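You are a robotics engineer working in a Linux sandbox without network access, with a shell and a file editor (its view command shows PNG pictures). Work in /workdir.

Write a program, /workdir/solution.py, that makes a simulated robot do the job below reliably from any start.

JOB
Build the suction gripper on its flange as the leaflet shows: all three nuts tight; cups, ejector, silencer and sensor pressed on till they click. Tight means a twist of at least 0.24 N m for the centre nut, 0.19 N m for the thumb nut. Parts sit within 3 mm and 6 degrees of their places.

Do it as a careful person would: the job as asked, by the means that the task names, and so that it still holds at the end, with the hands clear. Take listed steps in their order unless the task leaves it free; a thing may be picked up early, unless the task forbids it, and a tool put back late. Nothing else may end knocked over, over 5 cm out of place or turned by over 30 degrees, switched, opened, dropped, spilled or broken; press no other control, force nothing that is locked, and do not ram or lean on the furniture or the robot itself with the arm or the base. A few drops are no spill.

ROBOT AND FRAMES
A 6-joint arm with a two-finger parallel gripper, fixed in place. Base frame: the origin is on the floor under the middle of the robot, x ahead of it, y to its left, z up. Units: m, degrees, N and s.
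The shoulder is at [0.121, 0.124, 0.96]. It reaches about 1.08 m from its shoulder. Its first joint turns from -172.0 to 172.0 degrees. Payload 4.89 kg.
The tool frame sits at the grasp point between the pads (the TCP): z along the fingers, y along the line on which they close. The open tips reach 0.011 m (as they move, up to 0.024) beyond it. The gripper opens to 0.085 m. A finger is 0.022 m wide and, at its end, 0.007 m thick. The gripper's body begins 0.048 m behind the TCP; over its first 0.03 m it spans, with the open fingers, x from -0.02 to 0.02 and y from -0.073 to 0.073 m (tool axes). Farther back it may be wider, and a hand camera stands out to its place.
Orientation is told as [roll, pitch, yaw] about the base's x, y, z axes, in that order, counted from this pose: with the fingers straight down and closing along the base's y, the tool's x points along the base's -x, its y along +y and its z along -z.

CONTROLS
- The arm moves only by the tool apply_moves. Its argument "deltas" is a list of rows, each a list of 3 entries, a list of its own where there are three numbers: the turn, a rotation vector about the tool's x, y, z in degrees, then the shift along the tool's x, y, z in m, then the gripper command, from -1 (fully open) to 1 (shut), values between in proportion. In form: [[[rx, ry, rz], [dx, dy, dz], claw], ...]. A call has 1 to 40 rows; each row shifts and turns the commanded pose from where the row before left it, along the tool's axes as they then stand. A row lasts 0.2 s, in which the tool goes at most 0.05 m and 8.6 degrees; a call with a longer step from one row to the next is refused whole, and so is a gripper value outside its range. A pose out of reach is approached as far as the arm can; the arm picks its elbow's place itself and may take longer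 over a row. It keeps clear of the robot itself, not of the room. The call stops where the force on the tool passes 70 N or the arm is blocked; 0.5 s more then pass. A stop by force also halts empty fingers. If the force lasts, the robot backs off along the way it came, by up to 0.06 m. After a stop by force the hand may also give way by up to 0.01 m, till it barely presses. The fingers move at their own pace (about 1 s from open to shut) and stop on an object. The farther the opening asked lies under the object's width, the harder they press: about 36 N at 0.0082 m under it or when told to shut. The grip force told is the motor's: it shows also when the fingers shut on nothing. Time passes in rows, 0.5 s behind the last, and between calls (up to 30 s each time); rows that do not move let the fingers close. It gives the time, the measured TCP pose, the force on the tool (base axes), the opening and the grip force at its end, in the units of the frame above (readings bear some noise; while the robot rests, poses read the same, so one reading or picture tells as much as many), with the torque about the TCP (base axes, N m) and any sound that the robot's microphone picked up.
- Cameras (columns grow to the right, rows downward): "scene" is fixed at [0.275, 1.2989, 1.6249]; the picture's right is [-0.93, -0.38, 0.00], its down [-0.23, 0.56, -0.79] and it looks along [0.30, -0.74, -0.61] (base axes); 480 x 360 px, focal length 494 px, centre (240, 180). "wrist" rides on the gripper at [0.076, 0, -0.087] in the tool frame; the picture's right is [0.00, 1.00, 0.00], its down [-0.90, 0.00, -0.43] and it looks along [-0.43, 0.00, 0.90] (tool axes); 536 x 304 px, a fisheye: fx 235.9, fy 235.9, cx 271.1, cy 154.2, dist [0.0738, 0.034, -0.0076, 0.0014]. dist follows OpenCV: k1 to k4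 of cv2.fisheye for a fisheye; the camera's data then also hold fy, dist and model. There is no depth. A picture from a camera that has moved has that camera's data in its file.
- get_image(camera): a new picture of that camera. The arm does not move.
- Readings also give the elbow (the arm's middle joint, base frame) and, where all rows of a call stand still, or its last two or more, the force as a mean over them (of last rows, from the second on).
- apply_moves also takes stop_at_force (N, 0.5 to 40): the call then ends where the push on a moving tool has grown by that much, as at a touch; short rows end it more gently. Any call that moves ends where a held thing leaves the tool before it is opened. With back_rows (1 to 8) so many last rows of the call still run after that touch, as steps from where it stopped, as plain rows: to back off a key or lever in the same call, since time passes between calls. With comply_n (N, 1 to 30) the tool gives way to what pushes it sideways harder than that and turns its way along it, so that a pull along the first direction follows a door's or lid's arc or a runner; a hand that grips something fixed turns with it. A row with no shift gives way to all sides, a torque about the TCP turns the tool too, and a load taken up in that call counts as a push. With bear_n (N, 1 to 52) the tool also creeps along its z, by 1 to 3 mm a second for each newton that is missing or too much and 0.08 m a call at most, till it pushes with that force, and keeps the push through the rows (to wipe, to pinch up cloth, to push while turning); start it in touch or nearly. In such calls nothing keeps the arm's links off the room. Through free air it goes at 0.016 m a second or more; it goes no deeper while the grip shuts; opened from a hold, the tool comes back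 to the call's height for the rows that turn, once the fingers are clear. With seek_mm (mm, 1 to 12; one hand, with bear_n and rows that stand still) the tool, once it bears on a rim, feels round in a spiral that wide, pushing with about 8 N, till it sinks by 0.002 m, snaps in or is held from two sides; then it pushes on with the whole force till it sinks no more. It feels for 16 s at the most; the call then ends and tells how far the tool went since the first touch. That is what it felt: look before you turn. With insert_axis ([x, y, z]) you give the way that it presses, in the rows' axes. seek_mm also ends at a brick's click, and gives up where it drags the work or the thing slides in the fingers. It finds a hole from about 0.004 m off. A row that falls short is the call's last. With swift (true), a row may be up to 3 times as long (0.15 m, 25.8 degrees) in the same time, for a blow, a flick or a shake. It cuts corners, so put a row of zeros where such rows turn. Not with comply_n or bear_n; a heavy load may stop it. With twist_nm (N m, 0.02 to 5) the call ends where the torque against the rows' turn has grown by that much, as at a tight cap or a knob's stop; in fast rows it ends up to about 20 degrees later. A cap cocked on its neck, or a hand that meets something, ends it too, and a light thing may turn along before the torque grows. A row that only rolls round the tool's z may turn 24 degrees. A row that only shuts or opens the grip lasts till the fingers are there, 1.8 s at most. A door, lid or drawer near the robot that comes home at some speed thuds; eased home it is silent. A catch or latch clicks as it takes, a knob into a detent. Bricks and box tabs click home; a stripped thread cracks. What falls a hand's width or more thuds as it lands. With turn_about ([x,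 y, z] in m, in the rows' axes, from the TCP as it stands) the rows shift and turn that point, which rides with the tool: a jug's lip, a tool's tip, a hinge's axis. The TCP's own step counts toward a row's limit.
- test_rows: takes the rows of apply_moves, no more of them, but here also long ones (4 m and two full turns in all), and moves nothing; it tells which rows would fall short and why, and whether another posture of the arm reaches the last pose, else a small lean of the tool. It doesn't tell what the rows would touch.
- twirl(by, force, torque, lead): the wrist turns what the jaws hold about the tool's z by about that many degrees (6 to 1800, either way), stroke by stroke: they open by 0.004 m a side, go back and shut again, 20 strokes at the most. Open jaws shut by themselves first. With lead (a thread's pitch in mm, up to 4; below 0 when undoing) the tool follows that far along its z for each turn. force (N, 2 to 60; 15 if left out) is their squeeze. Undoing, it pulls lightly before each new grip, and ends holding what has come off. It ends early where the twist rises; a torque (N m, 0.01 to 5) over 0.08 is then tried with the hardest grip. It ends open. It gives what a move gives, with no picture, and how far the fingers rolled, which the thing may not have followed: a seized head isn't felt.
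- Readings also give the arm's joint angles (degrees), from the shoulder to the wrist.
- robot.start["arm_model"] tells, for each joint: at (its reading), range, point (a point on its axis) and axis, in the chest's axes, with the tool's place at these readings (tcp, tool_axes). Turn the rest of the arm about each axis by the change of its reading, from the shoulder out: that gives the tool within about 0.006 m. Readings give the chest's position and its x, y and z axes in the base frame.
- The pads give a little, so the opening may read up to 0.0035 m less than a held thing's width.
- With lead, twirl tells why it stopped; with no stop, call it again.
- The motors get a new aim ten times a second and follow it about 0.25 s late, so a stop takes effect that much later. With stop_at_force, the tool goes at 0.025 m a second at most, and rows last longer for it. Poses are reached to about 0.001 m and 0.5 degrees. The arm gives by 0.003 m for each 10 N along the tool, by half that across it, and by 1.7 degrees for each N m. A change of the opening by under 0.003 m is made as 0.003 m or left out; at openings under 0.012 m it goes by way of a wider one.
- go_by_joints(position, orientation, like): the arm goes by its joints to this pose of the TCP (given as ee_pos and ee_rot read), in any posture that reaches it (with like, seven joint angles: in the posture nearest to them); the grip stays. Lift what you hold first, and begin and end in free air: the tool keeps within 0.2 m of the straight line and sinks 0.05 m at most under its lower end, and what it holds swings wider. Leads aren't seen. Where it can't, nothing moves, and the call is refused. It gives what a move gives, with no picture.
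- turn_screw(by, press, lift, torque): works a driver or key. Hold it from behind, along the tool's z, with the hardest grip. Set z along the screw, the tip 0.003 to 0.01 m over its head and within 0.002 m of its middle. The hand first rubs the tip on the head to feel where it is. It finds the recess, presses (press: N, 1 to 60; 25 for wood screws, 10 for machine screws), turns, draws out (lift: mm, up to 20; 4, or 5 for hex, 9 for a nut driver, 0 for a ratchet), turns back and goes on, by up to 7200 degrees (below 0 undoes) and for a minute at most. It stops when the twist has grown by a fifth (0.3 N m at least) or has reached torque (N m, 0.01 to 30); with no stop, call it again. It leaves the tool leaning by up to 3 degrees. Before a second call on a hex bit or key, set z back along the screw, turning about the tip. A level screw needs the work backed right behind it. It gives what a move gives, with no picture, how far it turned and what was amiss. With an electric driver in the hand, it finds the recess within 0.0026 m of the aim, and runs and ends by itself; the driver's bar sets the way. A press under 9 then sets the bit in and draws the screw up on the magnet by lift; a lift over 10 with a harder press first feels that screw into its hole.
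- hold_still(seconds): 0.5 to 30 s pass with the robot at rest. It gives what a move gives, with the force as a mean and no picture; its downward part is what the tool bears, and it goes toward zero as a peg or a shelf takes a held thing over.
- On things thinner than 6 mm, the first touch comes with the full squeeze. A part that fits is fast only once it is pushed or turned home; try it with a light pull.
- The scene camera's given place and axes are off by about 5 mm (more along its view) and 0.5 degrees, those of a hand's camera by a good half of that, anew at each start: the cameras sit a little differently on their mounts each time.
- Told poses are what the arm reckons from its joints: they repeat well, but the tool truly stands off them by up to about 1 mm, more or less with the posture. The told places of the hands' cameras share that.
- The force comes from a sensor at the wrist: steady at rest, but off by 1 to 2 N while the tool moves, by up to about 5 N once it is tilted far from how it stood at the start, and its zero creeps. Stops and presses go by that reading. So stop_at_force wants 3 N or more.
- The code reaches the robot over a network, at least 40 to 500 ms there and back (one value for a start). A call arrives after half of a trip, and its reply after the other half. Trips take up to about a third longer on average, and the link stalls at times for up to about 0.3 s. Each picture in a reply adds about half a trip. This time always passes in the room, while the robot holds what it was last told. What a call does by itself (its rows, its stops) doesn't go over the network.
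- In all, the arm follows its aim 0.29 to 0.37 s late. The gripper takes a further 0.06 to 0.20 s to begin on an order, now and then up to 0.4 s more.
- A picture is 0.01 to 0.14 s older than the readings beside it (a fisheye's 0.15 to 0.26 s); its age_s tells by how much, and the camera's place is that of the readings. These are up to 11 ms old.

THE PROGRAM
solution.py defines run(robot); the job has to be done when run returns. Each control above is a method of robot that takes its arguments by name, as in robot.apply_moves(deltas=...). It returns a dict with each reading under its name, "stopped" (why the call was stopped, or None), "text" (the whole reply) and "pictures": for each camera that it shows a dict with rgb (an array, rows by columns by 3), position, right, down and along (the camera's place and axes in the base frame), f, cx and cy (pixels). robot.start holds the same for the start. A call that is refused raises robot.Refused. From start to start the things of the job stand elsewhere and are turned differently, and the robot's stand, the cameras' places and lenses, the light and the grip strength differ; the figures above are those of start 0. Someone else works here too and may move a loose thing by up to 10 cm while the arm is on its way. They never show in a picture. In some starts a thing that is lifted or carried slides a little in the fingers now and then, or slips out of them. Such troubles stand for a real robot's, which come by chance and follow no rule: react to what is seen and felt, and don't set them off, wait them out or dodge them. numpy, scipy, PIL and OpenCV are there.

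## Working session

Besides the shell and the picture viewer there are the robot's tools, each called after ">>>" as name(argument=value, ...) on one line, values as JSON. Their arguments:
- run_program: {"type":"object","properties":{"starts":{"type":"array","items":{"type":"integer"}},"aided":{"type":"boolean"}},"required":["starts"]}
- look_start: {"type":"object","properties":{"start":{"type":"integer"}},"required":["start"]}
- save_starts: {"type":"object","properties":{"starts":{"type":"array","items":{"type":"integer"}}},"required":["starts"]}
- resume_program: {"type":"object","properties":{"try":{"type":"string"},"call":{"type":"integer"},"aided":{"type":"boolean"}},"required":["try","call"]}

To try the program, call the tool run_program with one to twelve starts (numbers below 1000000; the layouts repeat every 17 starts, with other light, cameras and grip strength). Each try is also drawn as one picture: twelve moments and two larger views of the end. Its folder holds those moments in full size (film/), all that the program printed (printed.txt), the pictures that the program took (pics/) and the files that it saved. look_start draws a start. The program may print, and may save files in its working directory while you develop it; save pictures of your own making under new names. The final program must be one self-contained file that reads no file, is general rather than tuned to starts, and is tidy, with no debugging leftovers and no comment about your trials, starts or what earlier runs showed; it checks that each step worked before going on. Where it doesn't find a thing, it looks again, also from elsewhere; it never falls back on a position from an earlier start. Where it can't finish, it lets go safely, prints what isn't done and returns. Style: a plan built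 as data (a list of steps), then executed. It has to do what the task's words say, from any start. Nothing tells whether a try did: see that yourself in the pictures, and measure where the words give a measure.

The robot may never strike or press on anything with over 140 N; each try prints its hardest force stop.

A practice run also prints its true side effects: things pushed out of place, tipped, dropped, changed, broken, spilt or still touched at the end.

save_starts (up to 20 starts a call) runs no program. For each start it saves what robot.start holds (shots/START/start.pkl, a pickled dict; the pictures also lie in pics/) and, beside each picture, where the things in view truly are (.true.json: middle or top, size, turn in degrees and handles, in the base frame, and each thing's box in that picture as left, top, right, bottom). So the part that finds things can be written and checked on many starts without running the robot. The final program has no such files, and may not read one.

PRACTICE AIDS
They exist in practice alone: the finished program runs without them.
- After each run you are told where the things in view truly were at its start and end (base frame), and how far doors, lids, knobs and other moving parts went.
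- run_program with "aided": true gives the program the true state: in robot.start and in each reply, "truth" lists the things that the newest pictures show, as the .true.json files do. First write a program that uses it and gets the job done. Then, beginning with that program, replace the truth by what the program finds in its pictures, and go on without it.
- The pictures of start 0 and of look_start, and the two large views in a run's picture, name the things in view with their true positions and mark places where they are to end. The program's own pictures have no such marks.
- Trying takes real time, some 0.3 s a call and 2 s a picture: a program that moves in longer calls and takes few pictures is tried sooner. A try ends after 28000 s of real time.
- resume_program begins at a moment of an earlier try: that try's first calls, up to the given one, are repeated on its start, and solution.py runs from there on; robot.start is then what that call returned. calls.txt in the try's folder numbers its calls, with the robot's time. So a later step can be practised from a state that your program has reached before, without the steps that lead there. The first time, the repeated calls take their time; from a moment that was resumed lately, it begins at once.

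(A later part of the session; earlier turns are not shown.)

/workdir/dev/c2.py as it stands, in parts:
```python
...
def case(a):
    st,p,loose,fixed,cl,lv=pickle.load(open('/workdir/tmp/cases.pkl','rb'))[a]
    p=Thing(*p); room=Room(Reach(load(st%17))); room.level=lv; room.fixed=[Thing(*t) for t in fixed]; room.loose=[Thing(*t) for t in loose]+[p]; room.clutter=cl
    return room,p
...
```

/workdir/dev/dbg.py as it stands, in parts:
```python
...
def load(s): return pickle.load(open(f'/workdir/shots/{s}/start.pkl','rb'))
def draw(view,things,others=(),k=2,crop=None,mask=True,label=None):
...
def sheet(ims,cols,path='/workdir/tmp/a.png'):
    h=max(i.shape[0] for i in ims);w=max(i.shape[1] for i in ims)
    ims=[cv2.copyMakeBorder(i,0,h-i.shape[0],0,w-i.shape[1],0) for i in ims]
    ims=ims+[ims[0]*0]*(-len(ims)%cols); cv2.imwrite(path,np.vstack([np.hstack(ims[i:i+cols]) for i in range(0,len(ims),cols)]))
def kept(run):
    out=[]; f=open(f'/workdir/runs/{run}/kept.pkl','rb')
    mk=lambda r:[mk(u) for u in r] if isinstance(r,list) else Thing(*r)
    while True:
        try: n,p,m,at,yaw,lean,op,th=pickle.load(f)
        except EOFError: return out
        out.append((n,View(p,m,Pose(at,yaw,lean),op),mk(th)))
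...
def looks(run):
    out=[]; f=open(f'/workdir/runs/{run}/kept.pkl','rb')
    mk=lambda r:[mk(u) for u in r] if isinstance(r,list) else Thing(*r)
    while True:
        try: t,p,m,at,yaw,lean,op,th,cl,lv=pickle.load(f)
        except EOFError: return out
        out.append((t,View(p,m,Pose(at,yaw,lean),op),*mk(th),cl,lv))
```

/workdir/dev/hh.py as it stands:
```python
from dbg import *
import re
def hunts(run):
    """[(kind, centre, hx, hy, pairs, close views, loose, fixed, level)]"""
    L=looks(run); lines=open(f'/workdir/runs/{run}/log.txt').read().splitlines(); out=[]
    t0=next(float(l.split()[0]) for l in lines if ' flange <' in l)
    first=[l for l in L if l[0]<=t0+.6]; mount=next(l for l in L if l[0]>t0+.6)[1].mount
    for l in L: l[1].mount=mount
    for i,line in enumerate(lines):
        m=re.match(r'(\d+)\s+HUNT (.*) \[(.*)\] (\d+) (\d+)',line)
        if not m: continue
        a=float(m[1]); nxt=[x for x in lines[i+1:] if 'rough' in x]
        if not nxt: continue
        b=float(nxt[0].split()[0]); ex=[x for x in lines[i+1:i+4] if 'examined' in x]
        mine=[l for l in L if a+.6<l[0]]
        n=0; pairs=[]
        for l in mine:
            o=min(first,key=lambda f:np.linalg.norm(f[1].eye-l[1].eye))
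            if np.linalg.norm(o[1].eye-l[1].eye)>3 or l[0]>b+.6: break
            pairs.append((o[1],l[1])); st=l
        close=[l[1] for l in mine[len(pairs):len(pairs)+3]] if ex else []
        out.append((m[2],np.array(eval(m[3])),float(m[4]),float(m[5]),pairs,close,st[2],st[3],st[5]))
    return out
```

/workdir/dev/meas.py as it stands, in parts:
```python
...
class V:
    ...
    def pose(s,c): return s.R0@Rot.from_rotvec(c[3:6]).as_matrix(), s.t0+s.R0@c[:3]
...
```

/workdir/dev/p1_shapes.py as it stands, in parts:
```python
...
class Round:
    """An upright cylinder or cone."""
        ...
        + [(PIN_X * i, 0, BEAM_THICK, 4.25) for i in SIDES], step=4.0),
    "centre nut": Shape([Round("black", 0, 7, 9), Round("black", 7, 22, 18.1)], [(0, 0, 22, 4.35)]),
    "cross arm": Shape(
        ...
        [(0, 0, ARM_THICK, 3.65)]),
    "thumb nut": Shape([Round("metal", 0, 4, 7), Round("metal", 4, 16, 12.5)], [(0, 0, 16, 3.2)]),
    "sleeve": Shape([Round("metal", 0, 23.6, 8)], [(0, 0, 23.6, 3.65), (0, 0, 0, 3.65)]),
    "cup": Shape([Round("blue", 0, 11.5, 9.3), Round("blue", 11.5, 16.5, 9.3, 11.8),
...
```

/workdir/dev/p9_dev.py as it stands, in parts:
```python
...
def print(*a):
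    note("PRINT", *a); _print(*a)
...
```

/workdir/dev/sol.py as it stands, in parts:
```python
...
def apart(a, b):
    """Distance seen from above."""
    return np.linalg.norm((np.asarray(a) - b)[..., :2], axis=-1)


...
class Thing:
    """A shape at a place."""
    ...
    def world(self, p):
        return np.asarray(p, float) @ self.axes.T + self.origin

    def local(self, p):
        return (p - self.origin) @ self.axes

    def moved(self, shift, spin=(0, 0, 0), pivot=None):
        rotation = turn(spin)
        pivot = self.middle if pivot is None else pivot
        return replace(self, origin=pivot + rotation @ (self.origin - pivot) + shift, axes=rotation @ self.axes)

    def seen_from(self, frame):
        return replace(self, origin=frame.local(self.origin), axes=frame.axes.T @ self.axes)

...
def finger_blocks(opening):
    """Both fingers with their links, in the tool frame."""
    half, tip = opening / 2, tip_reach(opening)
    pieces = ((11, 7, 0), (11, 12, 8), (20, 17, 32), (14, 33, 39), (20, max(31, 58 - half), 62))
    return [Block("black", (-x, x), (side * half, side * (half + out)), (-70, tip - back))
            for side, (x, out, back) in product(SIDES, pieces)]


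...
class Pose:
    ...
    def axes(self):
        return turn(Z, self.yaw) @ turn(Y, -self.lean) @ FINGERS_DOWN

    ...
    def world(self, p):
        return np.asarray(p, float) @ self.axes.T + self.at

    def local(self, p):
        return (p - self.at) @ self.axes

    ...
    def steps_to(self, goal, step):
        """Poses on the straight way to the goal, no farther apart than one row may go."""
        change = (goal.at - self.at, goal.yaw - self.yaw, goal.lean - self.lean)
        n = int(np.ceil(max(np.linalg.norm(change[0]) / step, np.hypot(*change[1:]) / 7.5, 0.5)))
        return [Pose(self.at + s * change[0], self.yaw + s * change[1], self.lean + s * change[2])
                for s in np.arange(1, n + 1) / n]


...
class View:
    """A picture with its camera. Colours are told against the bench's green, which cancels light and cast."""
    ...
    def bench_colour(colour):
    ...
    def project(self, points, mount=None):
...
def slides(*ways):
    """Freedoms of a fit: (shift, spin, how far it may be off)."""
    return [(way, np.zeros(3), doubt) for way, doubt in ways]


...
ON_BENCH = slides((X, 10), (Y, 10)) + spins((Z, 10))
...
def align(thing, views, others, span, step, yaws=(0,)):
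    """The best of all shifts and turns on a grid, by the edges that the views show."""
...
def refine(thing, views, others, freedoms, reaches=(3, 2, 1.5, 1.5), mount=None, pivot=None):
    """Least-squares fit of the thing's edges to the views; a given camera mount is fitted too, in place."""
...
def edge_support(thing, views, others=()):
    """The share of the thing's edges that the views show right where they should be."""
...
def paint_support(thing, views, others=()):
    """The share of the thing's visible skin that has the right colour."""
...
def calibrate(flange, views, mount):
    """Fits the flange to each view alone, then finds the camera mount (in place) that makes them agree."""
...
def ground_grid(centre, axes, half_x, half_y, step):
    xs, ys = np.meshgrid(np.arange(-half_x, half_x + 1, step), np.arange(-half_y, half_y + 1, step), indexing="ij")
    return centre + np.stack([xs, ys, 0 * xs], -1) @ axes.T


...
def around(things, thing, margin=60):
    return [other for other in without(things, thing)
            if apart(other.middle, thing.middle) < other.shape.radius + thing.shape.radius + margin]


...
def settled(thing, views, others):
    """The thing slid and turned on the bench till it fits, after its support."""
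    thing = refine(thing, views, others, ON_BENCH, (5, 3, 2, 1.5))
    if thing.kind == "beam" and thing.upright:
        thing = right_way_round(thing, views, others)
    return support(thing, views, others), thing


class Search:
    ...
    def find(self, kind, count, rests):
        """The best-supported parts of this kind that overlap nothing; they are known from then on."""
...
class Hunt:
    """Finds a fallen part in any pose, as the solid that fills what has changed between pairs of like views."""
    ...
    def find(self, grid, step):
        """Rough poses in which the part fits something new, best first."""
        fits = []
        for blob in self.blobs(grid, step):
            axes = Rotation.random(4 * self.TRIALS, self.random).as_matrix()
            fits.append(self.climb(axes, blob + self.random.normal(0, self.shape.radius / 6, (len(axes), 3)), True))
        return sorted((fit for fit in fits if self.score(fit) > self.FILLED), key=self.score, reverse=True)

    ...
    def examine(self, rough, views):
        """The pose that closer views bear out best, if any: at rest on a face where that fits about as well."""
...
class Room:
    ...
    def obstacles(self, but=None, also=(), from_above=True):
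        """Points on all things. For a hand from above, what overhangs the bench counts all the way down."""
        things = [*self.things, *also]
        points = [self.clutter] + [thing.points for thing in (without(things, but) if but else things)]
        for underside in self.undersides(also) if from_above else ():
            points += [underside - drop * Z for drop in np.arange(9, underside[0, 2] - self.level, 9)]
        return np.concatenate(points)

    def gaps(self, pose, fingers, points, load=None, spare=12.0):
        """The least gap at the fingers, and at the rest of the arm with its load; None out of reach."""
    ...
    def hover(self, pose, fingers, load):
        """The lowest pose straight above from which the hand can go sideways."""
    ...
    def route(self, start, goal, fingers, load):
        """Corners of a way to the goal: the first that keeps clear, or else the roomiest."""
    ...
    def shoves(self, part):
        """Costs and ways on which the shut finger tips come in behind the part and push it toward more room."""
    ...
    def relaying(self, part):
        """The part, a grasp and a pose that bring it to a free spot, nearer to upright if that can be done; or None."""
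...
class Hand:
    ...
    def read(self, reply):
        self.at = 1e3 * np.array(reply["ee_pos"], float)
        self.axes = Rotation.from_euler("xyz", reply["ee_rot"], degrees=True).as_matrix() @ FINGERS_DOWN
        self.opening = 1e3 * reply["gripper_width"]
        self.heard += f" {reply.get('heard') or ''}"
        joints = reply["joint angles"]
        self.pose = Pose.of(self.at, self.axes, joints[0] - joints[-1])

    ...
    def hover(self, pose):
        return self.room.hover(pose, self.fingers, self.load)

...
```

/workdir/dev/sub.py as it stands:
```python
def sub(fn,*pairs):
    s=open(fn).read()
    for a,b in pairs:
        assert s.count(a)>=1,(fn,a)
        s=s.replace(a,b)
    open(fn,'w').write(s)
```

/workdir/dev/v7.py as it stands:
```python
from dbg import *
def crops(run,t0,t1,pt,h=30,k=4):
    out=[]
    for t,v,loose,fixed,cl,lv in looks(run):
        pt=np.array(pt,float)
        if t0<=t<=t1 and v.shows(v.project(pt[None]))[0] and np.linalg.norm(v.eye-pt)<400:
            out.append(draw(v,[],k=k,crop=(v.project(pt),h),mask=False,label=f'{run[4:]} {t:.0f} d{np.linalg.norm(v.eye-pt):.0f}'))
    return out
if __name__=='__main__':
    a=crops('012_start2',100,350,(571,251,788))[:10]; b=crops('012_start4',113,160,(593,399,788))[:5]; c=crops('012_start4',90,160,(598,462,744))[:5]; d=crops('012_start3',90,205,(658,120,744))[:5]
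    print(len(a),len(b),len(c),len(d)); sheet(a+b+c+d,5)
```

View /workdir/runs/020_start43/film.png

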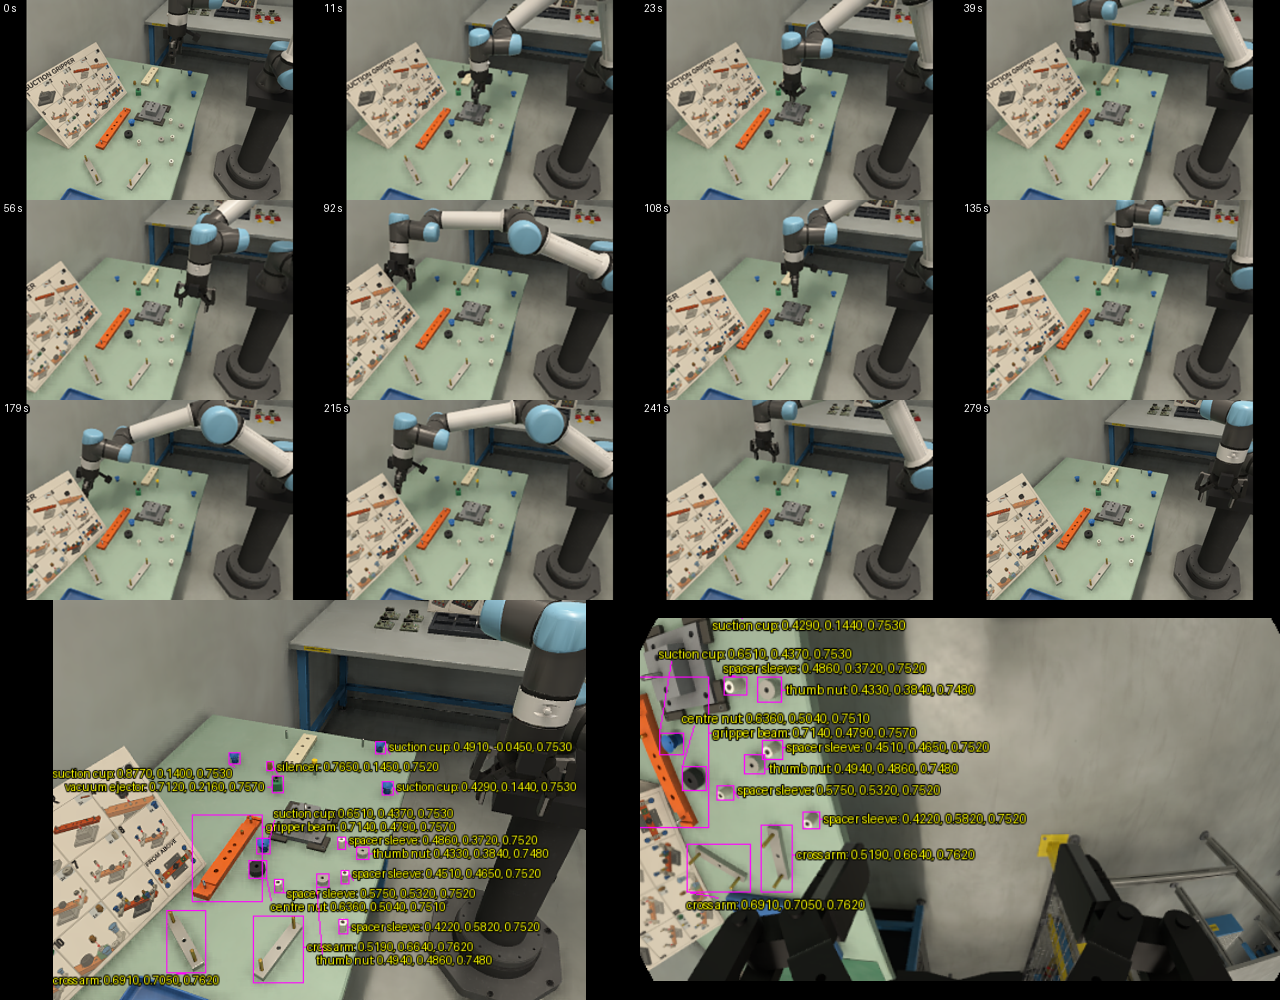

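```bash
cd /workdir/dev; cat h5.py r1.py; python - <<'E'
from dbg import *
L=looks('020_start43')
print([round(l[0]) for l in L][:20])
st=L[14]
print([(t.kind,t.origin.round(),round(t.yaw)) for t in st[3]])
for l in L: l[1].mount=st[1].mount
ims=[]
for l in L[4:14]:
    v=l[1]; im=draw(v,st[2]+st[3],k=1); ims.append(im)
    print(np.round(View.bench_colour(np.dstack([np.log(v.picture['rgb'][...,0]+6.)-np.log(v.picture['rgb'][...,1]+6.),np.log(v.picture['rgb'][...,2]+6.)-np.log(v.picture['rgb'][...,1]+6.),np.log(v.picture['rgb'][...,1]+6.)])),3))
sheet(ims,3)
E
```

```text
from v7 import *
def survey(run):
    lines=open(f'/workdir/runs/{run}/log.txt').read().splitlines(); L=looks(run)
    t0=next(float(l.split()[0]) for l in lines if ' flange <' in l)
    first=[l for l in L if l[0]<=t0+.6]; nxt=[l for l in L if l[0]>t0+.6]
    vs=[l[1] for l in first[-10:]]
    for v in vs: v.mount=nxt[0][1].mount
    return vs,nxt[0][2],nxt[0][3][:3]
if __name__=='__main__':
    vs,loose,fixed=survey('013_start102'); print([p.origin for p in loose if p.kind=='sensor'])
    ims=[draw(v,loose,[],k=1,mask=False) for v in vs[:2]+vs[-2:]]
    vs,loose,fixed=survey('013_start101')
    S=Search(vs,fixed+loose,fixed[0].axes,fixed[0].world((0,60,0)),540,340)
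    s,f=max((S.fitted(*sd) for sd in S.seeds('pin',12)),key=lambda x:x[0]); print(s,f.origin)
    ims+=[draw(v,[f],[],k=3,crop=(v.project(f.middle),50),mask=False) for v in showing(vs,f.middle,2)]
    sheet(ims,2)
from dbg import *
from multiprocessing import Pool
W=Counter(s.kind for s in PLAN)
def one(run):
    try:
        lines=open(f'/workdir/runs/{run}/log.txt').read().splitlines(); L=looks(run)
        t0=next(float(l.split()[0]) for l in lines if ' flange <' in l)
    except Exception as e: return None
    first=[l for l in L if l[0]<=t0+.6]; nxt=[l for l in L if l[0]>t0+.6]
    if not nxt: return None
    vs=[l[1] for l in first[-10:]]; fixed=nxt[0][3][:3]
    for v in vs: v.mount=nxt[0][1].mount
    t=time.time()
    S=Search(vs,fixed,fixed[0].axes,fixed[0].world((0,60,0)),540,340); out=[]
    for kind in SORTS:
        fits=[]; f0=S.fitted
        def rec(*a): fits.append(f0(*a)); return fits[-1]
        S.fitted=rec; found=S.find(kind,W[kind],[np.eye(3)]); found+=S.find(kind,W[kind]-len(found),SORTS[kind].fallen); del S.fitted
        n=len(SORTS[kind].alike)
        rank=max([min(i for i,(s,f) in enumerate(fits) if apart(f.middle,g.middle)<3)//n for g in found],default=-1)+1-W[kind]
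        lo=min([s for s,f in fits if f in found],default=0); hi=max([s for s,f in fits if not any(overlap(f,g) for g in S.known)],default=0)
        if len(found)<W[kind] or rank>1 or lo<.5 or hi>.36: out.append(f'{kind} {len(found)}/{W[kind]} r{rank} lo{lo:.2f} hi{hi:.2f}')
    return f'{run} {time.time()-t:.0f}s '+'; '.join(out)
runs=sorted(os.path.basename(os.path.dirname(p)) for p in glob.glob('/workdir/runs/*/kept.pkl'))
runs=[r for r in runs if int(r[:3])>=int(sys.argv[1])]
cv2.setNumThreads(1)
with Pool(2) as p:
    for r in p.imap(one,runs):
        if r: print(r,flush=True)
[3, 5, 12, 16, 29, 35, 37, 40, 44, 47, 51, 54, 57, 60, 81, 84, 87, 90, 93, 95]
[('flange', array([583., 335., 740.]), 0), ('nest', array([583., 335., 740.]), 0), ('leaflet', array([801., 424., 740.]), -3)]
[-0.125 -0.144  5.165]
[-0.122 -0.141  5.204]
[-0.123 -0.142  5.124]
[-0.123 -0.144  5.037]
[-0.14  -0.151  4.942]
[-0.133 -0.153  5.069]
[-0.119 -0.145  5.075]
[-0.118 -0.142  5.215]
[-0.121 -0.142  5.13 ]
[-0.123 -0.143  5.209]
```

View /workdir/tmp/a.png

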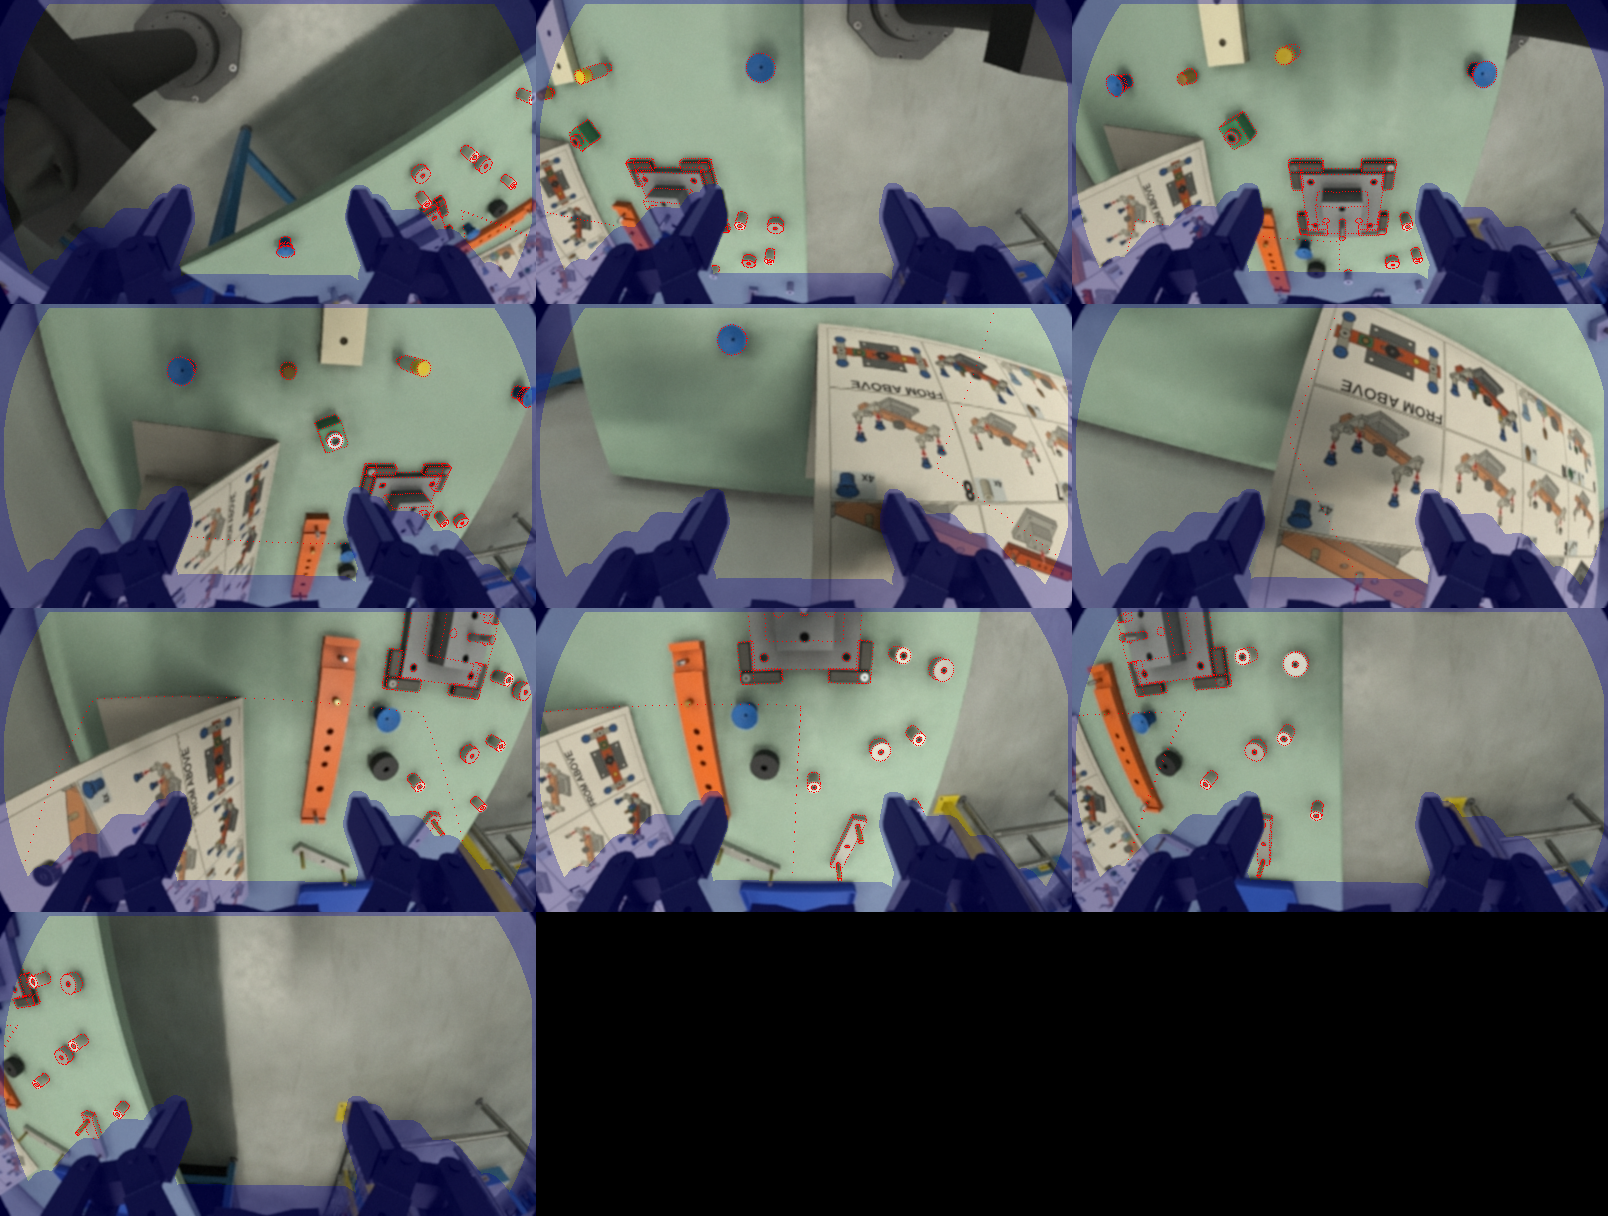

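```bash
cd /workdir/dev; cat > q1.py <<'E'
from dbg import *
from multiprocessing import Pool
def one(run):
    try:
        lines=open(f'/workdir/runs/{run}/log.txt').read().splitlines(); L=looks(run)
        t0=next(float(l.split()[0]) for l in lines if ' flange <' in l)
    except Exception as e: return None
    first=[l for l in L if l[0]<=t0+.6]; nxt=[l for l in L if l[0]>t0+.6]
    if not nxt: return None
    vs=[l[1] for l in first[-14:-10]]; F=nxt[0][3][0]
    if run=='020_start43': F=F.moved(0,-90*Z)
    out=[]
    for q in (0,90):
        m=np.zeros(6)
        for v in vs: v.mount=m
        f=Thing('flange',np.r_[F.origin[:2],740],F.axes).moved(0,q*Z)
        f=refine(align(f,vs[:1],[],18,1.5,(-4,0,4)),vs[:1],[],ON_BENCH+slides((Z,5)))
        a=edge_support(f,vs[:1])
        g=calibrate(f,vs,m)
        out+= [a,edge_support(g,vs)]
    return f'{run} one {out[0]:.2f}/{out[2]:.2f} four {out[1]:.2f}/{out[3]:.2f}'
runs=sorted(os.path.basename(os.path.dirname(p)) for p in glob.glob('/workdir/runs/*/kept.pkl'))
runs=[r for r in runs if int(r[:3]) in (11,13,17,19,20)]
cv2.setNumThreads(1)
with Pool(2) as p:
    print(*[r for r in p.imap(one,runs) if r],sep='\n')
E
python q1.py
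```

```text
011_start18 one 0.71/0.53 four 0.77/0.55
011_start19 one 0.69/0.50 four 0.70/0.51
011_start20 one 0.72/0.51 four 0.77/0.54
011_start25 one 0.76/0.55 four 0.78/0.55
013_start100 one 0.72/0.55 four 0.76/0.54
013_start101 one 0.74/0.54 four 0.79/0.56
013_start102 one 0.75/0.54 four 0.75/0.54
013_start103 one 0.70/0.51 four 0.73/0.53
013_start104 one 0.74/0.54 four 0.77/0.55
013_start105 one 0.73/0.51 four 0.76/0.53
013_start106 one 0.68/0.50 four 0.72/0.52
013_start107 one 0.71/0.49 four 0.74/0.53
013_start108 one 0.71/0.51 four 0.74/0.53
013_start109 one 0.79/0.52 four 0.79/0.55
013_start110 one 0.78/0.54 four 0.80/0.56
013_start111 one 0.72/0.51 four 0.76/0.55
017_start2 one 0.72/0.53 four 0.77/0.55
017_start3 one 0.69/0.47 four 0.72/0.52
017_start5 one 0.74/0.54 four 0.77/0.54
017_start6 one 0.70/0.54 four 0.75/0.53
017_start8 one 0.70/0.54 four 0.74/0.54
017_start9 one 0.70/0.52 four 0.73/0.54
019_start34 one 0.74/0.52 four 0.76/0.55
019_start36 one 0.69/0.54 four 0.74/0.54
019_start37 one 0.72/0.55 four 0.77/0.55
019_start38 one 0.66/0.48 four 0.71/0.51
019_start44 one 0.65/0.53 four 0.69/0.52
019_start45 one 0.73/0.53 four 0.74/0.53
020_start35 one 0.76/0.54 four 0.76/0.54
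020_start39 one 0.71/0.50 four 0.75/0.53
020_start40 one 0.73/0.58 four 0.75/0.55
020_start41 one 0.77/0.48 four 0.79/0.54
020_start42 one 0.74/0.55 four 0.76/0.55
020_start43 one 0.62/0.51 four 0.70/0.53
020_start46 one 0.72/0.55 four 0.76/0.55
020_start47 one 0.74/0.54 four 0.78/0.56
```

```bash
cd /workdir; grep -vE "twirl|confirm|lowered|measure|seek" runs/020_start40/log.txt | awk '/STEP far left sleeve/{p=1} p' | cut -c1-140 | head -70; echo; grep -vE "twirl|confirm|lowered|measure|seek|RECOVER|LOSE" runs/020_start35/log.txt | awk '/STEP left thumb/{p=1} p' | cut -c1-120
```

```text
1102 STEP far left sleeve
1116   grip sleeve <G L0 c0> w 15.60 off [0.6,0.5,-0.2]
1120   DROP <sleeve [682.8,441.1,862.] t1>
1120   LOSE <sleeve [682.8,441.1,862.] t1>
1120 PRINT far left sleeve: the sleeve slipped out of the fingers (forced)
1120   RECOVER None
1132   feel sleeve None 
1132   HUNT sleeve [682.8,441.2,739.6] 200 200
1155   rough [603.5,437.8,748.2] 91 0.62
1175   examined [602.7,438.7,747.6] 90 90:0.34 90:0.30 0:0.09 0:0.07 90:0.47 90:0.44
1195   grip sleeve <G L-48 c52 SIDE> w 14.80 off [1.2,0.2,0.5]
1199   set_down sleeve <P [553.2,559.9,764.9] y-54 L42>
1208     heard thud
1230   grip sleeve <G L0 c0> w 15.60 off [0.2,0.1,-0.7]
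1258   feel sleeve -0.10 
1258 STEP near left sleeve
1269   grip sleeve <G L0 c0> w 14.80 off [0.1,0.3,-0.8]
1310   feel sleeve 17.60 
1316     bear10 [0.3,0.5,-6.2] w 12.30 F [0.,-2.9,9.4]  
1318   feel sleeve 16.20 {'push': 10}
1322   feel sleeve 16.80 
1333   grip sleeve <G L0 c0> w 16.00 off [0.,2.1,0.2]
1334   set_down sleeve <P [493.6,375.8,773.8] y29 L0>
1357   grip sleeve <G L0 c0> w 14.80 off [0.4,-0.5,0.2]
1394   feel sleeve 10.40 
1400     bear10 [0.,0.7,-6.5] w 12.00 F [-1.,-3.1,11.6]  
1401   feel sleeve 16.80 {'push': 10}
1406   feel sleeve 10.70 
1417   grip sleeve <G L0 c0> w 16.00 off [0.1,1.5,0.3]
1418   set_down sleeve <P [493.6,375.8,773.8] y29 L0>
1439   grip sleeve <G L0 c0> w 15.60 off [-0.,-0.1,-0.3]
1485   feel sleeve 10.30 
1492     bear10 [0.1,-0.1,-0.4] w 12.00 F [-2.2,-0.5,9.7]  
1493   feel sleeve 10.40 {'push': 10}
1498   feel sleeve 10.60 
1508   grip sleeve <G L0 c0> w 16.30 off [0.1,1.5,0.3]
1510   set_down sleeve <P [483.6,395.8,773.8] y29 L0>
1530   grip sleeve <G L0 c0> w 16.00 off [0.6,-0.2,-0.3]
1577   feel sleeve 11.20 
1584     bear10 [0.,0.3,-0.4] w 12.00 F [-2.5,-0.7,9.]  
1585   feel sleeve 10.90 {'push': 10}
1590   feel sleeve 11.20 
1600   grip sleeve <G L0 c0> w 14.80 off [0.7,-0.3,0.3]
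1602   set_down sleeve <P [483.6,395.8,773.8] y29 L0>
1604     heard thud
1604   DROP <sleeve [483.5,395.2,809.6] t0>
1604   LOSE <sleeve [483.5,395.2,809.6] t0>
1604 PRINT near left sleeve: the sleeve slipped out of the fingers (forced)
1604   RECOVER None
1608   HUNT sleeve [483.6,395.3,739.6] 200 200
1632   rough [493.4,395.1,754.5] 2 0.61 [575.6,379.2,756.1] 90 0.37 [575.1,292.8,755.9] 94 0.34 [571.4,326.7,747.] 89 0.32
1657   examined [493.7,394.4,751.4] 0 0:0.28 180:0.25 0:0.40 0:0.35 90:0.06
1667   grip sleeve <G L0 c0> w 15.60 off [0.2,-0.4,-0.1]
1707   feel sleeve 10.40 
1713     bear10 [0.4,-0.2,-0.3] w 12.00 F [-2.,-0.6,9.5]  
1714   feel sleeve 10.20 {'push': 10}
1719   feel sleeve 10.10 
1730   grip sleeve <G L0 c0> w 16.00 off [0.6,0.6,0.6]
1731   set_down sleeve <P [483.6,395.8,773.8] y29 L0>
1753   grip sleeve <G L0 c0> w 15.60 off [0.2,0.3,-0.4]
1810   feel sleeve 10.50 
1817     bear10 [0.1,0.1,-0.3] w 12.00 F [-2.2,-0.8,9.5]  
1818   feel sleeve 10.10 {'push': 10}
1823   feel sleeve 10.50 
1833   grip sleeve <G L0 c0> w 16.00 off [-0.4,0.4,0.5]
1835   DROP <sleeve [582.7,440.9,856.9] t0>
1835   LOSE <sleeve [582.7,440.9,856.9] t0>
1835 PRINT near left sleeve: the sleeve slipped out of the fingers (forced)
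1835   RECOVER None
1840   HUNT sleeve [582.8,440.9,739.6] 200 200

792 STEP left thumb nut
807   grip thumb nut <G L0 c0> w 23.20 off [0.2,0.1,-0.7]
812     heard thud
812 PRINT left thumb nut: the thumb nut slipped out of the fingers
824   feel thumb nut None 
824   HUNT thumb nut [635.7,388.8,739.] 200 200
856   rough [473.,398.8,747.5] 23 0.55 [451.8,376.,749.7] 81 0.51
876   examined [473.,399.4,747.] 180 18:0.19 179:0.19 0:0.20 0:0.20 90:0.17 90:0.13 180:0.29 180:0.28
891   grip thumb nut <G L28 c14> w 23.20 off [-0.6,0.8,0.5]
892   set_down thumb nut <P [504.4,480.8,756.2] y61 L-62>
918   grip thumb nut <G L28 c14> w 23.20 off [-0.7,0.5,0.6]
920   set_down thumb nut <P [504.3,480.9,753.8] y61 L-62>
923   DROP <thumb nut [495.1,465.5,820.2] t27>
923 PRINT left thumb nut: the thumb nut slipped out of the fingers (forced)
928   LOOK ROUND [502.4,397.2,739.]
936   HUNT sleeve [502.4,397.2,739.] 200 200
970   rough [449.5,377.7,747.7] 95 0.67
989   examined [450.5,377.6,747.] 90 91:0.47 89:0.45 0:0.07 0:0.06 90:0.70 90:0.68
1003   grip thumb nut <G L0 c0> w 23.20 off [-0.2,-0.3,0.2]
1232     stopped the grip shut on nothing
1242   feel thumb nut -0.20 
1242   UNDO <thumb nut [636.6,388.8,805.8] t0>
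1249   grip thumb nut <G L0 c0> w 24.80 off [0.2,-0.3,-0.1]
1273     stopped it has come off its thread and is still held
1278   set_down thumb nut <P [565.4,494.6,767.7] y38 L-0>
1305   grip thumb nut <G L0 c0> w 24.50 off [-0.4,0.6,-0.]
1309   DROP <thumb nut [636.8,388.4,839.6] t0>
1309 PRINT left thumb nut: the thumb nut slipped out of the fingers (forced)
1321   feel thumb nut None 
1321   HUNT thumb nut [636.8,388.4,739.] 200 200
1352   rough [572.7,480.2,748.6] 135 0.46
1377   examined [576.,479.6,747.] 180 135:0.00 48:0.00 0:0.17 0:0.16 90:0.10 90:0.11 180:0.25 180:0.27
1392   grip thumb nut <G L28 c14> w 23.20 off [0.1,-0.1,0.1]
1394   set_down thumb nut <P [770.8,296.6,756.2] y-73 L-62>
1427   grip thumb nut <G L0 c1> w 23.20 off [0.2,0.3,0.1]
1429   set_down thumb nut <P [766.6,316.1,770.3] y49 L-0>
1457   grip thumb nut <G L28 c15> w 23.20 off [0.2,0.4,0.]
1459   set_down thumb nut <P [775.6,298.9,753.7] y-57 L-62>
1462   DROP <thumb nut [771.7,315.3,822.2] t22>
1462 PRINT left thumb nut: the thumb nut slipped out of the fingers (forced)
1467   HUNT thumb nut [770.9,318.2,739.] 200 200
1506   rough [790.1,269.4,752.8] 91 0.50
1524   examined [790.7,268.1,751.4] 90 90:0.18 90:0.13 0:0.10 0:0.08 90:0.28 90:0.22 180:0.05
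1536   grip thumb nut <G L0 c0> w 23.20 off [0.3,0.6,-0.5]
1538 PRINT left thumb nut: the thumb nut slipped out of the fingers
1542   HUNT thumb nut [790.7,267.4,739.] 200 200
1581   rough [856.9,420.6,747.7] 27 0.52
1596   examined [857.7,421.6,747.] 180 19:0.19 162:0.15 0:0.20 0:0.18 90:0.11 90:0.12 180:0.34 180:0.32
1608   grip thumb nut <G L28 c14> w 24.80 off [-0.8,0.6,-0.2]
1610   set_down thumb nut <P [773.9,323.3,756.2] y94 L-62>
1613   DROP <thumb nut [743.5,360.3,876.3] t180>
1613 PRINT left thumb nut: the thumb nut slipped out of the fingers (forced)
1613 PRINT Stopped (GiveUp): all attempts at the left thumb nut failed.
1613 PRINT Not done: left thumb nut, right thumb nut, far left sleeve, near left sleeve, far right sleeve, near right sl
```

```bash
cd /workdir; awk '$1>=1175 && $1<=1262' runs/020_start40/log.txt | cut -c1-170; awk '$1>=1000 && $1<=1245' runs/020_start35/log.txt | cut -c1-170; head -3 runs/020_start40/calls.txt | cut -c1-200; cd dev; python - <<'E'
from dbg import *
L=looks('020_start40')
ims=[draw(l[1],l[3],k=1,mask=False,label=str(round(l[0]))) for l in L if 1160<l[0]<1275]
sheet(ims,3)
E
```

```text
1175   examined [602.7,438.7,747.6] 90 90:0.34 90:0.30 0:0.09 0:0.07 90:0.47 90:0.44
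1195   grip sleeve <G L-48 c52 SIDE> w 14.80 off [1.2,0.2,0.5]
1199   set_down sleeve <P [553.2,559.9,764.9] y-54 L42>
1208     heard thud
1222   confirm sleeve <sleeve [513.5,401.8,739.6] t0> [-0.4,-0.2,0.] 0.74
1230   grip sleeve <G L0 c0> w 15.60 off [0.2,0.1,-0.7]
1248     seek [4.2,-0.3,-33.1] w 15.60 F [-0.5,0.,2.6]  stopped in row 3: it sank and 
1248   lowered [4.,-0.1,-0.2] w 15.60
1258   feel sleeve -0.10 
1258 STEP near left sleeve
1262   confirm sleeve <sleeve [562.6,546.6,739.7] t1> [-0.8,0.6,0.] 0.74
1003   grip thumb nut <G L0 c0> w 23.20 off [-0.2,-0.3,0.2]
1011   lowered [0.,0.1,0.1] w 23.20
1076     twirl [1.2,0.7,1.1] w 35.20 F [-0.6,0.9,0.9] 1030.00 
1138     twirl [-0.6,-0.7,1.4] w 35.20 F [-0.5,0.6,1.3] 900.00 
1202     twirl [0.4,1.3,2.] w 35.20 F [-0.6,0.7,1.] 900.00 
1232     stopped the grip shut on nothing
1232     twirl [-2.2,0.,4.8] w 12.70 F [-1.,0.6,1.2] 180.00 the grip shut on nothing
1242   feel thumb nut -0.20 
1242   UNDO <thumb nut [636.6,388.8,805.8] t0>
1 0.1 s get_image
2 4.3 s apply_moves
3 6.3 s apply_moves
```

View /workdir/tmp/a.png

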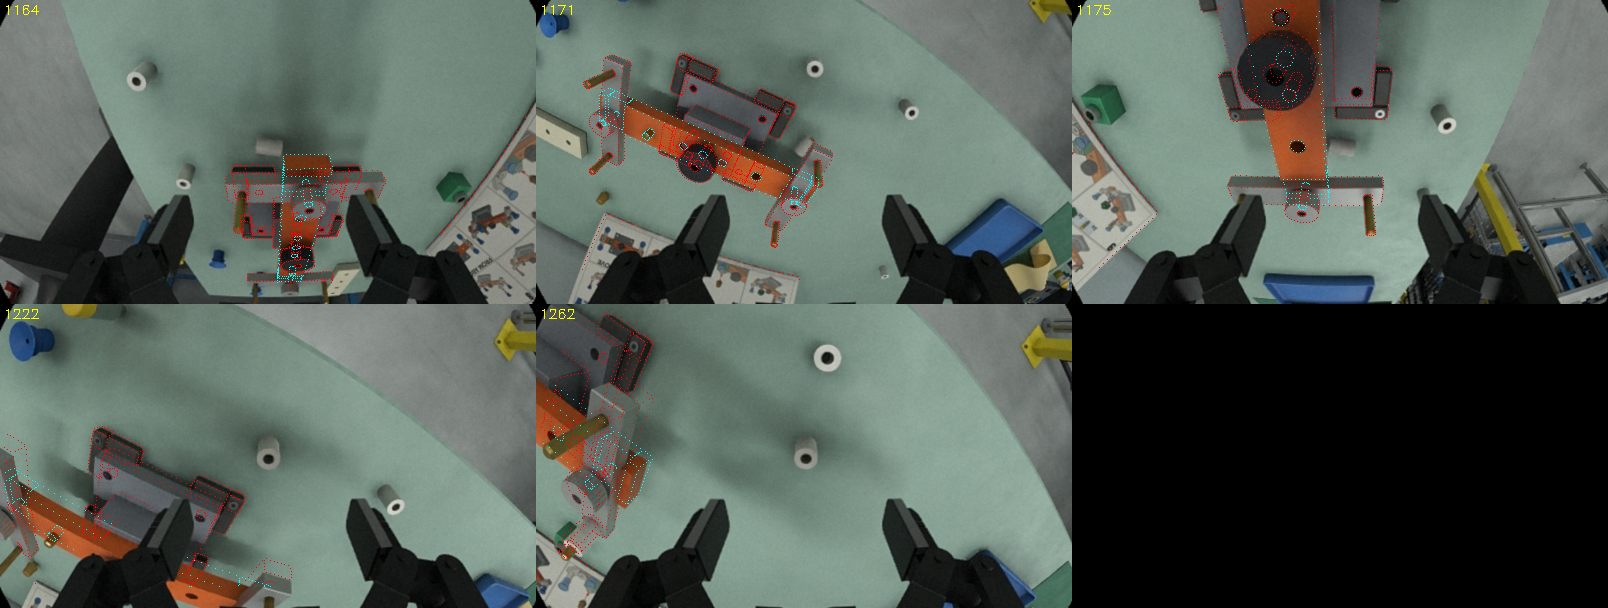

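```bash
cd /workdir; awk '$2>=1174 && $2<=1215' runs/020_start40/calls.txt; cd dev; python - <<'E'
from hh import *
run='020_start40'
H=hunts(run); i=[k for k,h in enumerate(H) if h[0]=='sleeve'][0]
kind,c,hx,hy,pairs,close,loose,fixed,lv=H[i]
h=Hunt(kind,pairs,fixed,loose,lv); ps=h.find(ground_grid(c,fixed[0].axes,200,200,3.5),3.5); p=h.examine(ps[0],close)
C=pickle.load(open('/workdir/tmp/cases.pkl','rb')); raw=lambda t:(t.kind,t.origin,t.axes)
cl=[l for l in looks(run) if l[0]<1176][-1][4]
C['40']=(40,raw(p),[raw(t) for t in loose],[raw(t) for t in fixed],cl,lv); pickle.dump(C,open('/workdir/tmp/cases.pkl','wb'))
from c2 import case
room,p=case('40'); F=room.flange
t,g,put=room.relaying(p); print(g.cost,g.pose.lean,put.lean,F.local(p.middle).round())
bare=room.obstacles(p,from_above=False); filled=room.obstacles(p); load=t.seen_from(g.pose)
print('entry',room.gaps(g.entry,finger_blocks(26),filled,load), F.local(g.entry.at).round(), g.pose.yaw-F.yaw)
for q in g.entry.steps_to(g.pose,12): print(np.round(room.gaps(q,finger_blocks(26),bare),1))
room.loose.remove(p)
hv=room.hover(g.entry,finger_blocks(15),load); goal=room.hover(put,finger_blocks(15),load); path=room.route(hv,goal,finger_blocks(15),load)
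print(hv.at-g.entry.at,len(path)); pts=room.obstacles()
print([round(min(room.gaps(q,finger_blocks(15),pts,load,2))) for a,b in zip([hv]+path,path) for q in a.steps_to(b,15)])
room,p=case('40')
for c,e,s,en in sorted(room.shoves(p),key=lambda o:o[0])[:4]: print('  ',round(c,1),F.local(s.world((0,0,24))).round(),F.local(en.world((0,0,24))).round(),round(s.yaw-F.yaw),s.lean)
E
```

```text
350 1174.8 s apply_moves
351 1175.0 s get_image
352 1186.9 s apply_moves
353 1193.4 s apply_moves
354 1195.1 s apply_moves
355 1196.7 s apply_moves
356 1198.9 s apply_moves
357 1208.4 s apply_moves
358 1209.5 s apply_moves
359 1213.1 s apply_moves
360 1214.6 s apply_moves
51.527334041596674 -48 41.999999999999964 [-103.  -31.    8.]
entry (np.float64(7.523914393222424), np.float64(7.842899551576748)) [-114. -104.   28.] 261.3114956937067
[ 4.1 13. ]
[ 4.1 19.2]
[10.2 20.7]
[ 4.6 16. ]
[-0.5 12.5]
[-0.8  6.4]
[ 0.  0. 70.] 1
[15, 14, 13, 13, 14, 17, 20, 23, 27, 31, 35, 38, 38, 39, 40, 38, 34, 30, 27, 26, 27, 31]
   67.1 [-113.   -7.   10.] [-90. -61.  10.] 203 -45
   69.1 [-92. -57.  10.] [-115.   -2.   10.] 202 -45
   80.1 [-83. -51.  10.] [-125.   -9.   10.] 225 -45
   86.1 [-79. -31.  10.] [-138.  -31.   10.] 270 -45
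```

```bash
cd /workdir/dev; cat > q2.py <<'E'
from dbg import *
from multiprocessing import Pool
import re
def flipped(p): return p.moved(0,180*p.axes[:,0])
def one(run):
    try: lines=open(f'/workdir/runs/{run}/log.txt').read().splitlines(); L=looks(run)
    except Exception as e: return []
    out=[]
    for line in lines:
        m=re.match(r'(\d+)\s+confirm (.*?) <.*? \[(.*?)\] t(\d+)>',line)
        if not m or m[2] in('pin','sleeve','beam','cross arm') or 5<int(m[4])<175: continue
        l=[l for l in L if l[0]<float(m[1])+.6][-1]; v=l[1]; o=np.array(eval(m[3]))
        c=[p for p in l[2] if p.kind==m[2]]
        if not c: continue
        p=min(c,key=lambda p:apart(p.origin,o)); others=around(l[2]+l[3],p)
        a,fa=settled(p,[v],others); b,fb=settled(align(flipped(p),[v],others,3,1),[v],others)
        out.append((m[2],round(b/max(a,.01),2),round(a,2),run,int(m[1]),int(m[4])))
    return out
runs=sorted(os.path.basename(os.path.dirname(p)) for p in glob.glob('/workdir/runs/*/kept.pkl'))
runs=[r for r in runs if int(r[:3]) in (11,18,19,20)]
cv2.setNumThreads(1)
with Pool(2) as p: R=sum(p.map(one,runs),[])
for k in sorted({r[0] for r in R}):
    rs=sorted([r for r in R if r[0]==k],key=lambda r:-r[1]); print(k,len(rs),'median',rs[len(rs)//2][1],[r[1:] for r in rs[:5]])
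E
python q2.py; grep -h lowered /workdir/runs/0{11,19,20}*/log.txt | wc -l; cat /workdir/runs/0{11,19,20}*/log.txt | awk '/STEP/{s=$0; sub(/^[0-9]+ STEP /,"",s); gsub(/far |near |left |right /,"",s)} /lowered/{split($3,a,","); gsub(/\]/,"",a[3]); printf "%s|%d\n", s, a[3]+(a[3]>0?0.5:-0.5)}' | sort | uniq -c | tr '\n' ';'
```

```text
centre nut 25 median 0.39 [(np.float64(0.48), np.float64(0.67), '011_start19', 223, 0), (np.float64(0.46), np.float64(0.8), '019_start45', 220, 0), (np.float64(0.43), np.float64(0.78), '020_start35', 370, 0), (np.float64(0.43), np.float64(0.77), '020_start39', 211, 0), (np.float64(0.42), np.float64(0.77), '018_start10', 446, 1)]
cup 80 median 0.18 [(np.float64(0.29), np.float64(0.58), '011_start20', 467, 0), (np.float64(0.29), np.float64(0.7), '018_start11', 1561, 0), (np.float64(0.29), np.float64(0.66), '019_start45', 1093, 0), (np.float64(0.27), np.float64(0.79), '011_start20', 1119, 0), (np.float64(0.25), np.float64(0.82), '011_start20', 1234, 0)]
ejector 54 median 0.36 [(np.float64(0.62), np.float64(0.62), '011_start18', 1322, 0), (np.float64(0.55), np.float64(0.6), '011_start25', 1285, 0), (np.float64(0.49), np.float64(0.82), '011_start20', 1303, 0), (np.float64(0.48), np.float64(0.73), '018_start12', 135, 0), (np.float64(0.46), np.float64(0.76), '020_start46', 1680, 0)]
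sensor 18 median 0.04 [(np.float64(0.14), np.float64(0.61), '020_start39', 1163, 0), (np.float64(0.13), np.float64(0.64), '019_start45', 1193, 0), (np.float64(0.1), np.float64(0.62), '020_start41', 1699, 0), (np.float64(0.09), np.float64(0.39), '019_start36', 1339, 0), (np.float64(0.08), np.float64(0.5), '011_start18', 1266, 0)]
silencer 16 median 0.45 [(np.float64(0.49), np.float64(0.71), '011_start18', 1363, 0), (np.float64(0.49), np.float64(0.71), '020_start41', 1774, 0), (np.float64(0.47), np.float64(0.66), '019_start38', 1428, 0), (np.float64(0.46), np.float64(0.69), '019_start37', 1578, 0), (np.float64(0.46), np.float64(0.66), '019_start45', 1266, 0)]
thumb nut 53 median 0.53 [(np.float64(1.06), np.float64(0.27), '020_start35', 1297, 0), (np.float64(0.97), np.float64(0.31), '020_start35', 995, 0), (np.float64(0.89), np.float64(0.37), '020_start40', 279, 180), (np.float64(0.61), np.float64(0.64), '020_start41', 757, 0), (np.float64(0.61), np.float64(0.65), '020_start47', 1053, 0)]
303
      3 beam|-1;     12 beam|0;      2 beam|1;      1 centre nut|11;      3 centre nut|7;     12 centre nut|8;      1 centre nut|9;      1 cross arm|-1;     32 cross arm|0;      1 cross arm|1;     14 cup|-1;     10 cup|0;     35 cup|1;      1 cup|2;     12 ejector|1;      1 ejector|2;     28 pin|-1;      2 pin|-2;      3 pin|0;      1 pin|1;      2 sensor|-1;      3 sensor|0;      8 sensor|1;      1 sensor|2;      1 sensor|8;      6 silencer|0;      3 silencer|1;      4 silencer|2;      2 sleeve|-1;     58 sleeve|0;      1 sleeve|1;      4 sleeve|10;      2 sleeve|11;      1 thumb nut|0;      1 thumb nut|5;     31 thumb nut|6;
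```

```bash
cd /workdir/dev; python - <<'E'
from sub import sub
sub('p1_shapes.py',("""Round("metal", 4, 16, 12.5)], [(0, 0, 16, 3.2)]),""","""Round("metal", 4, 16, 12.5)], [(0, 0, z, 3.2) for z in (0, 16)]),"""),
("""Round("black", 7, 22, 18.1)], [(0, 0, 22, 4.35)]),""","""Round("black", 7, 22, 18.1)], [(0, 0, z, 4.35) for z in (0, 22)]),"""),
("""[(0, 0, 23.6, 3.65), (0, 0, 0, 3.65)]""","""[(0, 0, z, 3.65) for z in (0, 23.6)]"""))
E
python q2.py | sed 's/np.float64//g'; python - <<'E'
from dbg import *
ims=[]
for run,t,k in (('020_start35',995,'thumb nut'),('020_start35',1297,'thumb nut'),('020_start40',279,'thumb nut'),('020_start41',757,'thumb nut'),('019_start36',726,'thumb nut')):
    l=[l for l in looks(run) if l[0]<t+.6][-1]; v=l[1]
    p=min([p for p in l[2] if p.kind==k],key=lambda p:np.linalg.norm(p.middle-v.eye)); 
    for q in (p,p.moved(0,180*p.axes[:,0])):
        s,f=settled(align(q,[v],[],3,1),[v],[]); ims.append(draw(v,[f],k=4,crop=(v.project(f.middle),32),mask=False,label=f't{f.tilt} e{edge_support(f,[v]):.2f} p{paint_support(f,[v]):.2f}'))
sheet(ims,6)
E
```

```text
centre nut 25 median 0.39 [((0.46), (0.67), '011_start19', 223, 0), ((0.45), (0.7), '019_start37', 318, 0), ((0.45), (0.8), '019_start45', 220, 0), ((0.42), (0.78), '018_start10', 313, 0), ((0.41), (0.8), '011_start25', 270, 0)]
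cup 80 median 0.18 [((0.29), (0.58), '011_start20', 467, 0), ((0.29), (0.7), '018_start11', 1561, 0), ((0.29), (0.66), '019_start45', 1093, 0), ((0.27), (0.79), '011_start20', 1119, 0), ((0.25), (0.82), '011_start20', 1234, 0)]
ejector 54 median 0.36 [((0.62), (0.62), '011_start18', 1322, 0), ((0.55), (0.6), '011_start25', 1285, 0), ((0.49), (0.82), '011_start20', 1303, 0), ((0.48), (0.73), '018_start12', 135, 0), ((0.46), (0.76), '020_start46', 1680, 0)]
sensor 18 median 0.04 [((0.14), (0.61), '020_start39', 1163, 0), ((0.13), (0.64), '019_start45', 1193, 0), ((0.1), (0.62), '020_start41', 1699, 0), ((0.09), (0.39), '019_start36', 1339, 0), ((0.08), (0.5), '011_start18', 1266, 0)]
silencer 16 median 0.45 [((0.49), (0.71), '011_start18', 1363, 0), ((0.49), (0.71), '020_start41', 1774, 0), ((0.47), (0.66), '019_start38', 1428, 0), ((0.46), (0.69), '019_start37', 1578, 0), ((0.46), (0.66), '019_start45', 1266, 0)]
thumb nut 53 median 0.57 [((1.42), (0.27), '020_start35', 1297, 0), ((1.28), (0.31), '020_start35', 995, 0), ((0.72), (0.46), '020_start40', 279, 180), ((0.65), (0.55), '018_start12', 163, 0), ((0.62), (0.56), '011_start18', 564, 0)]
```

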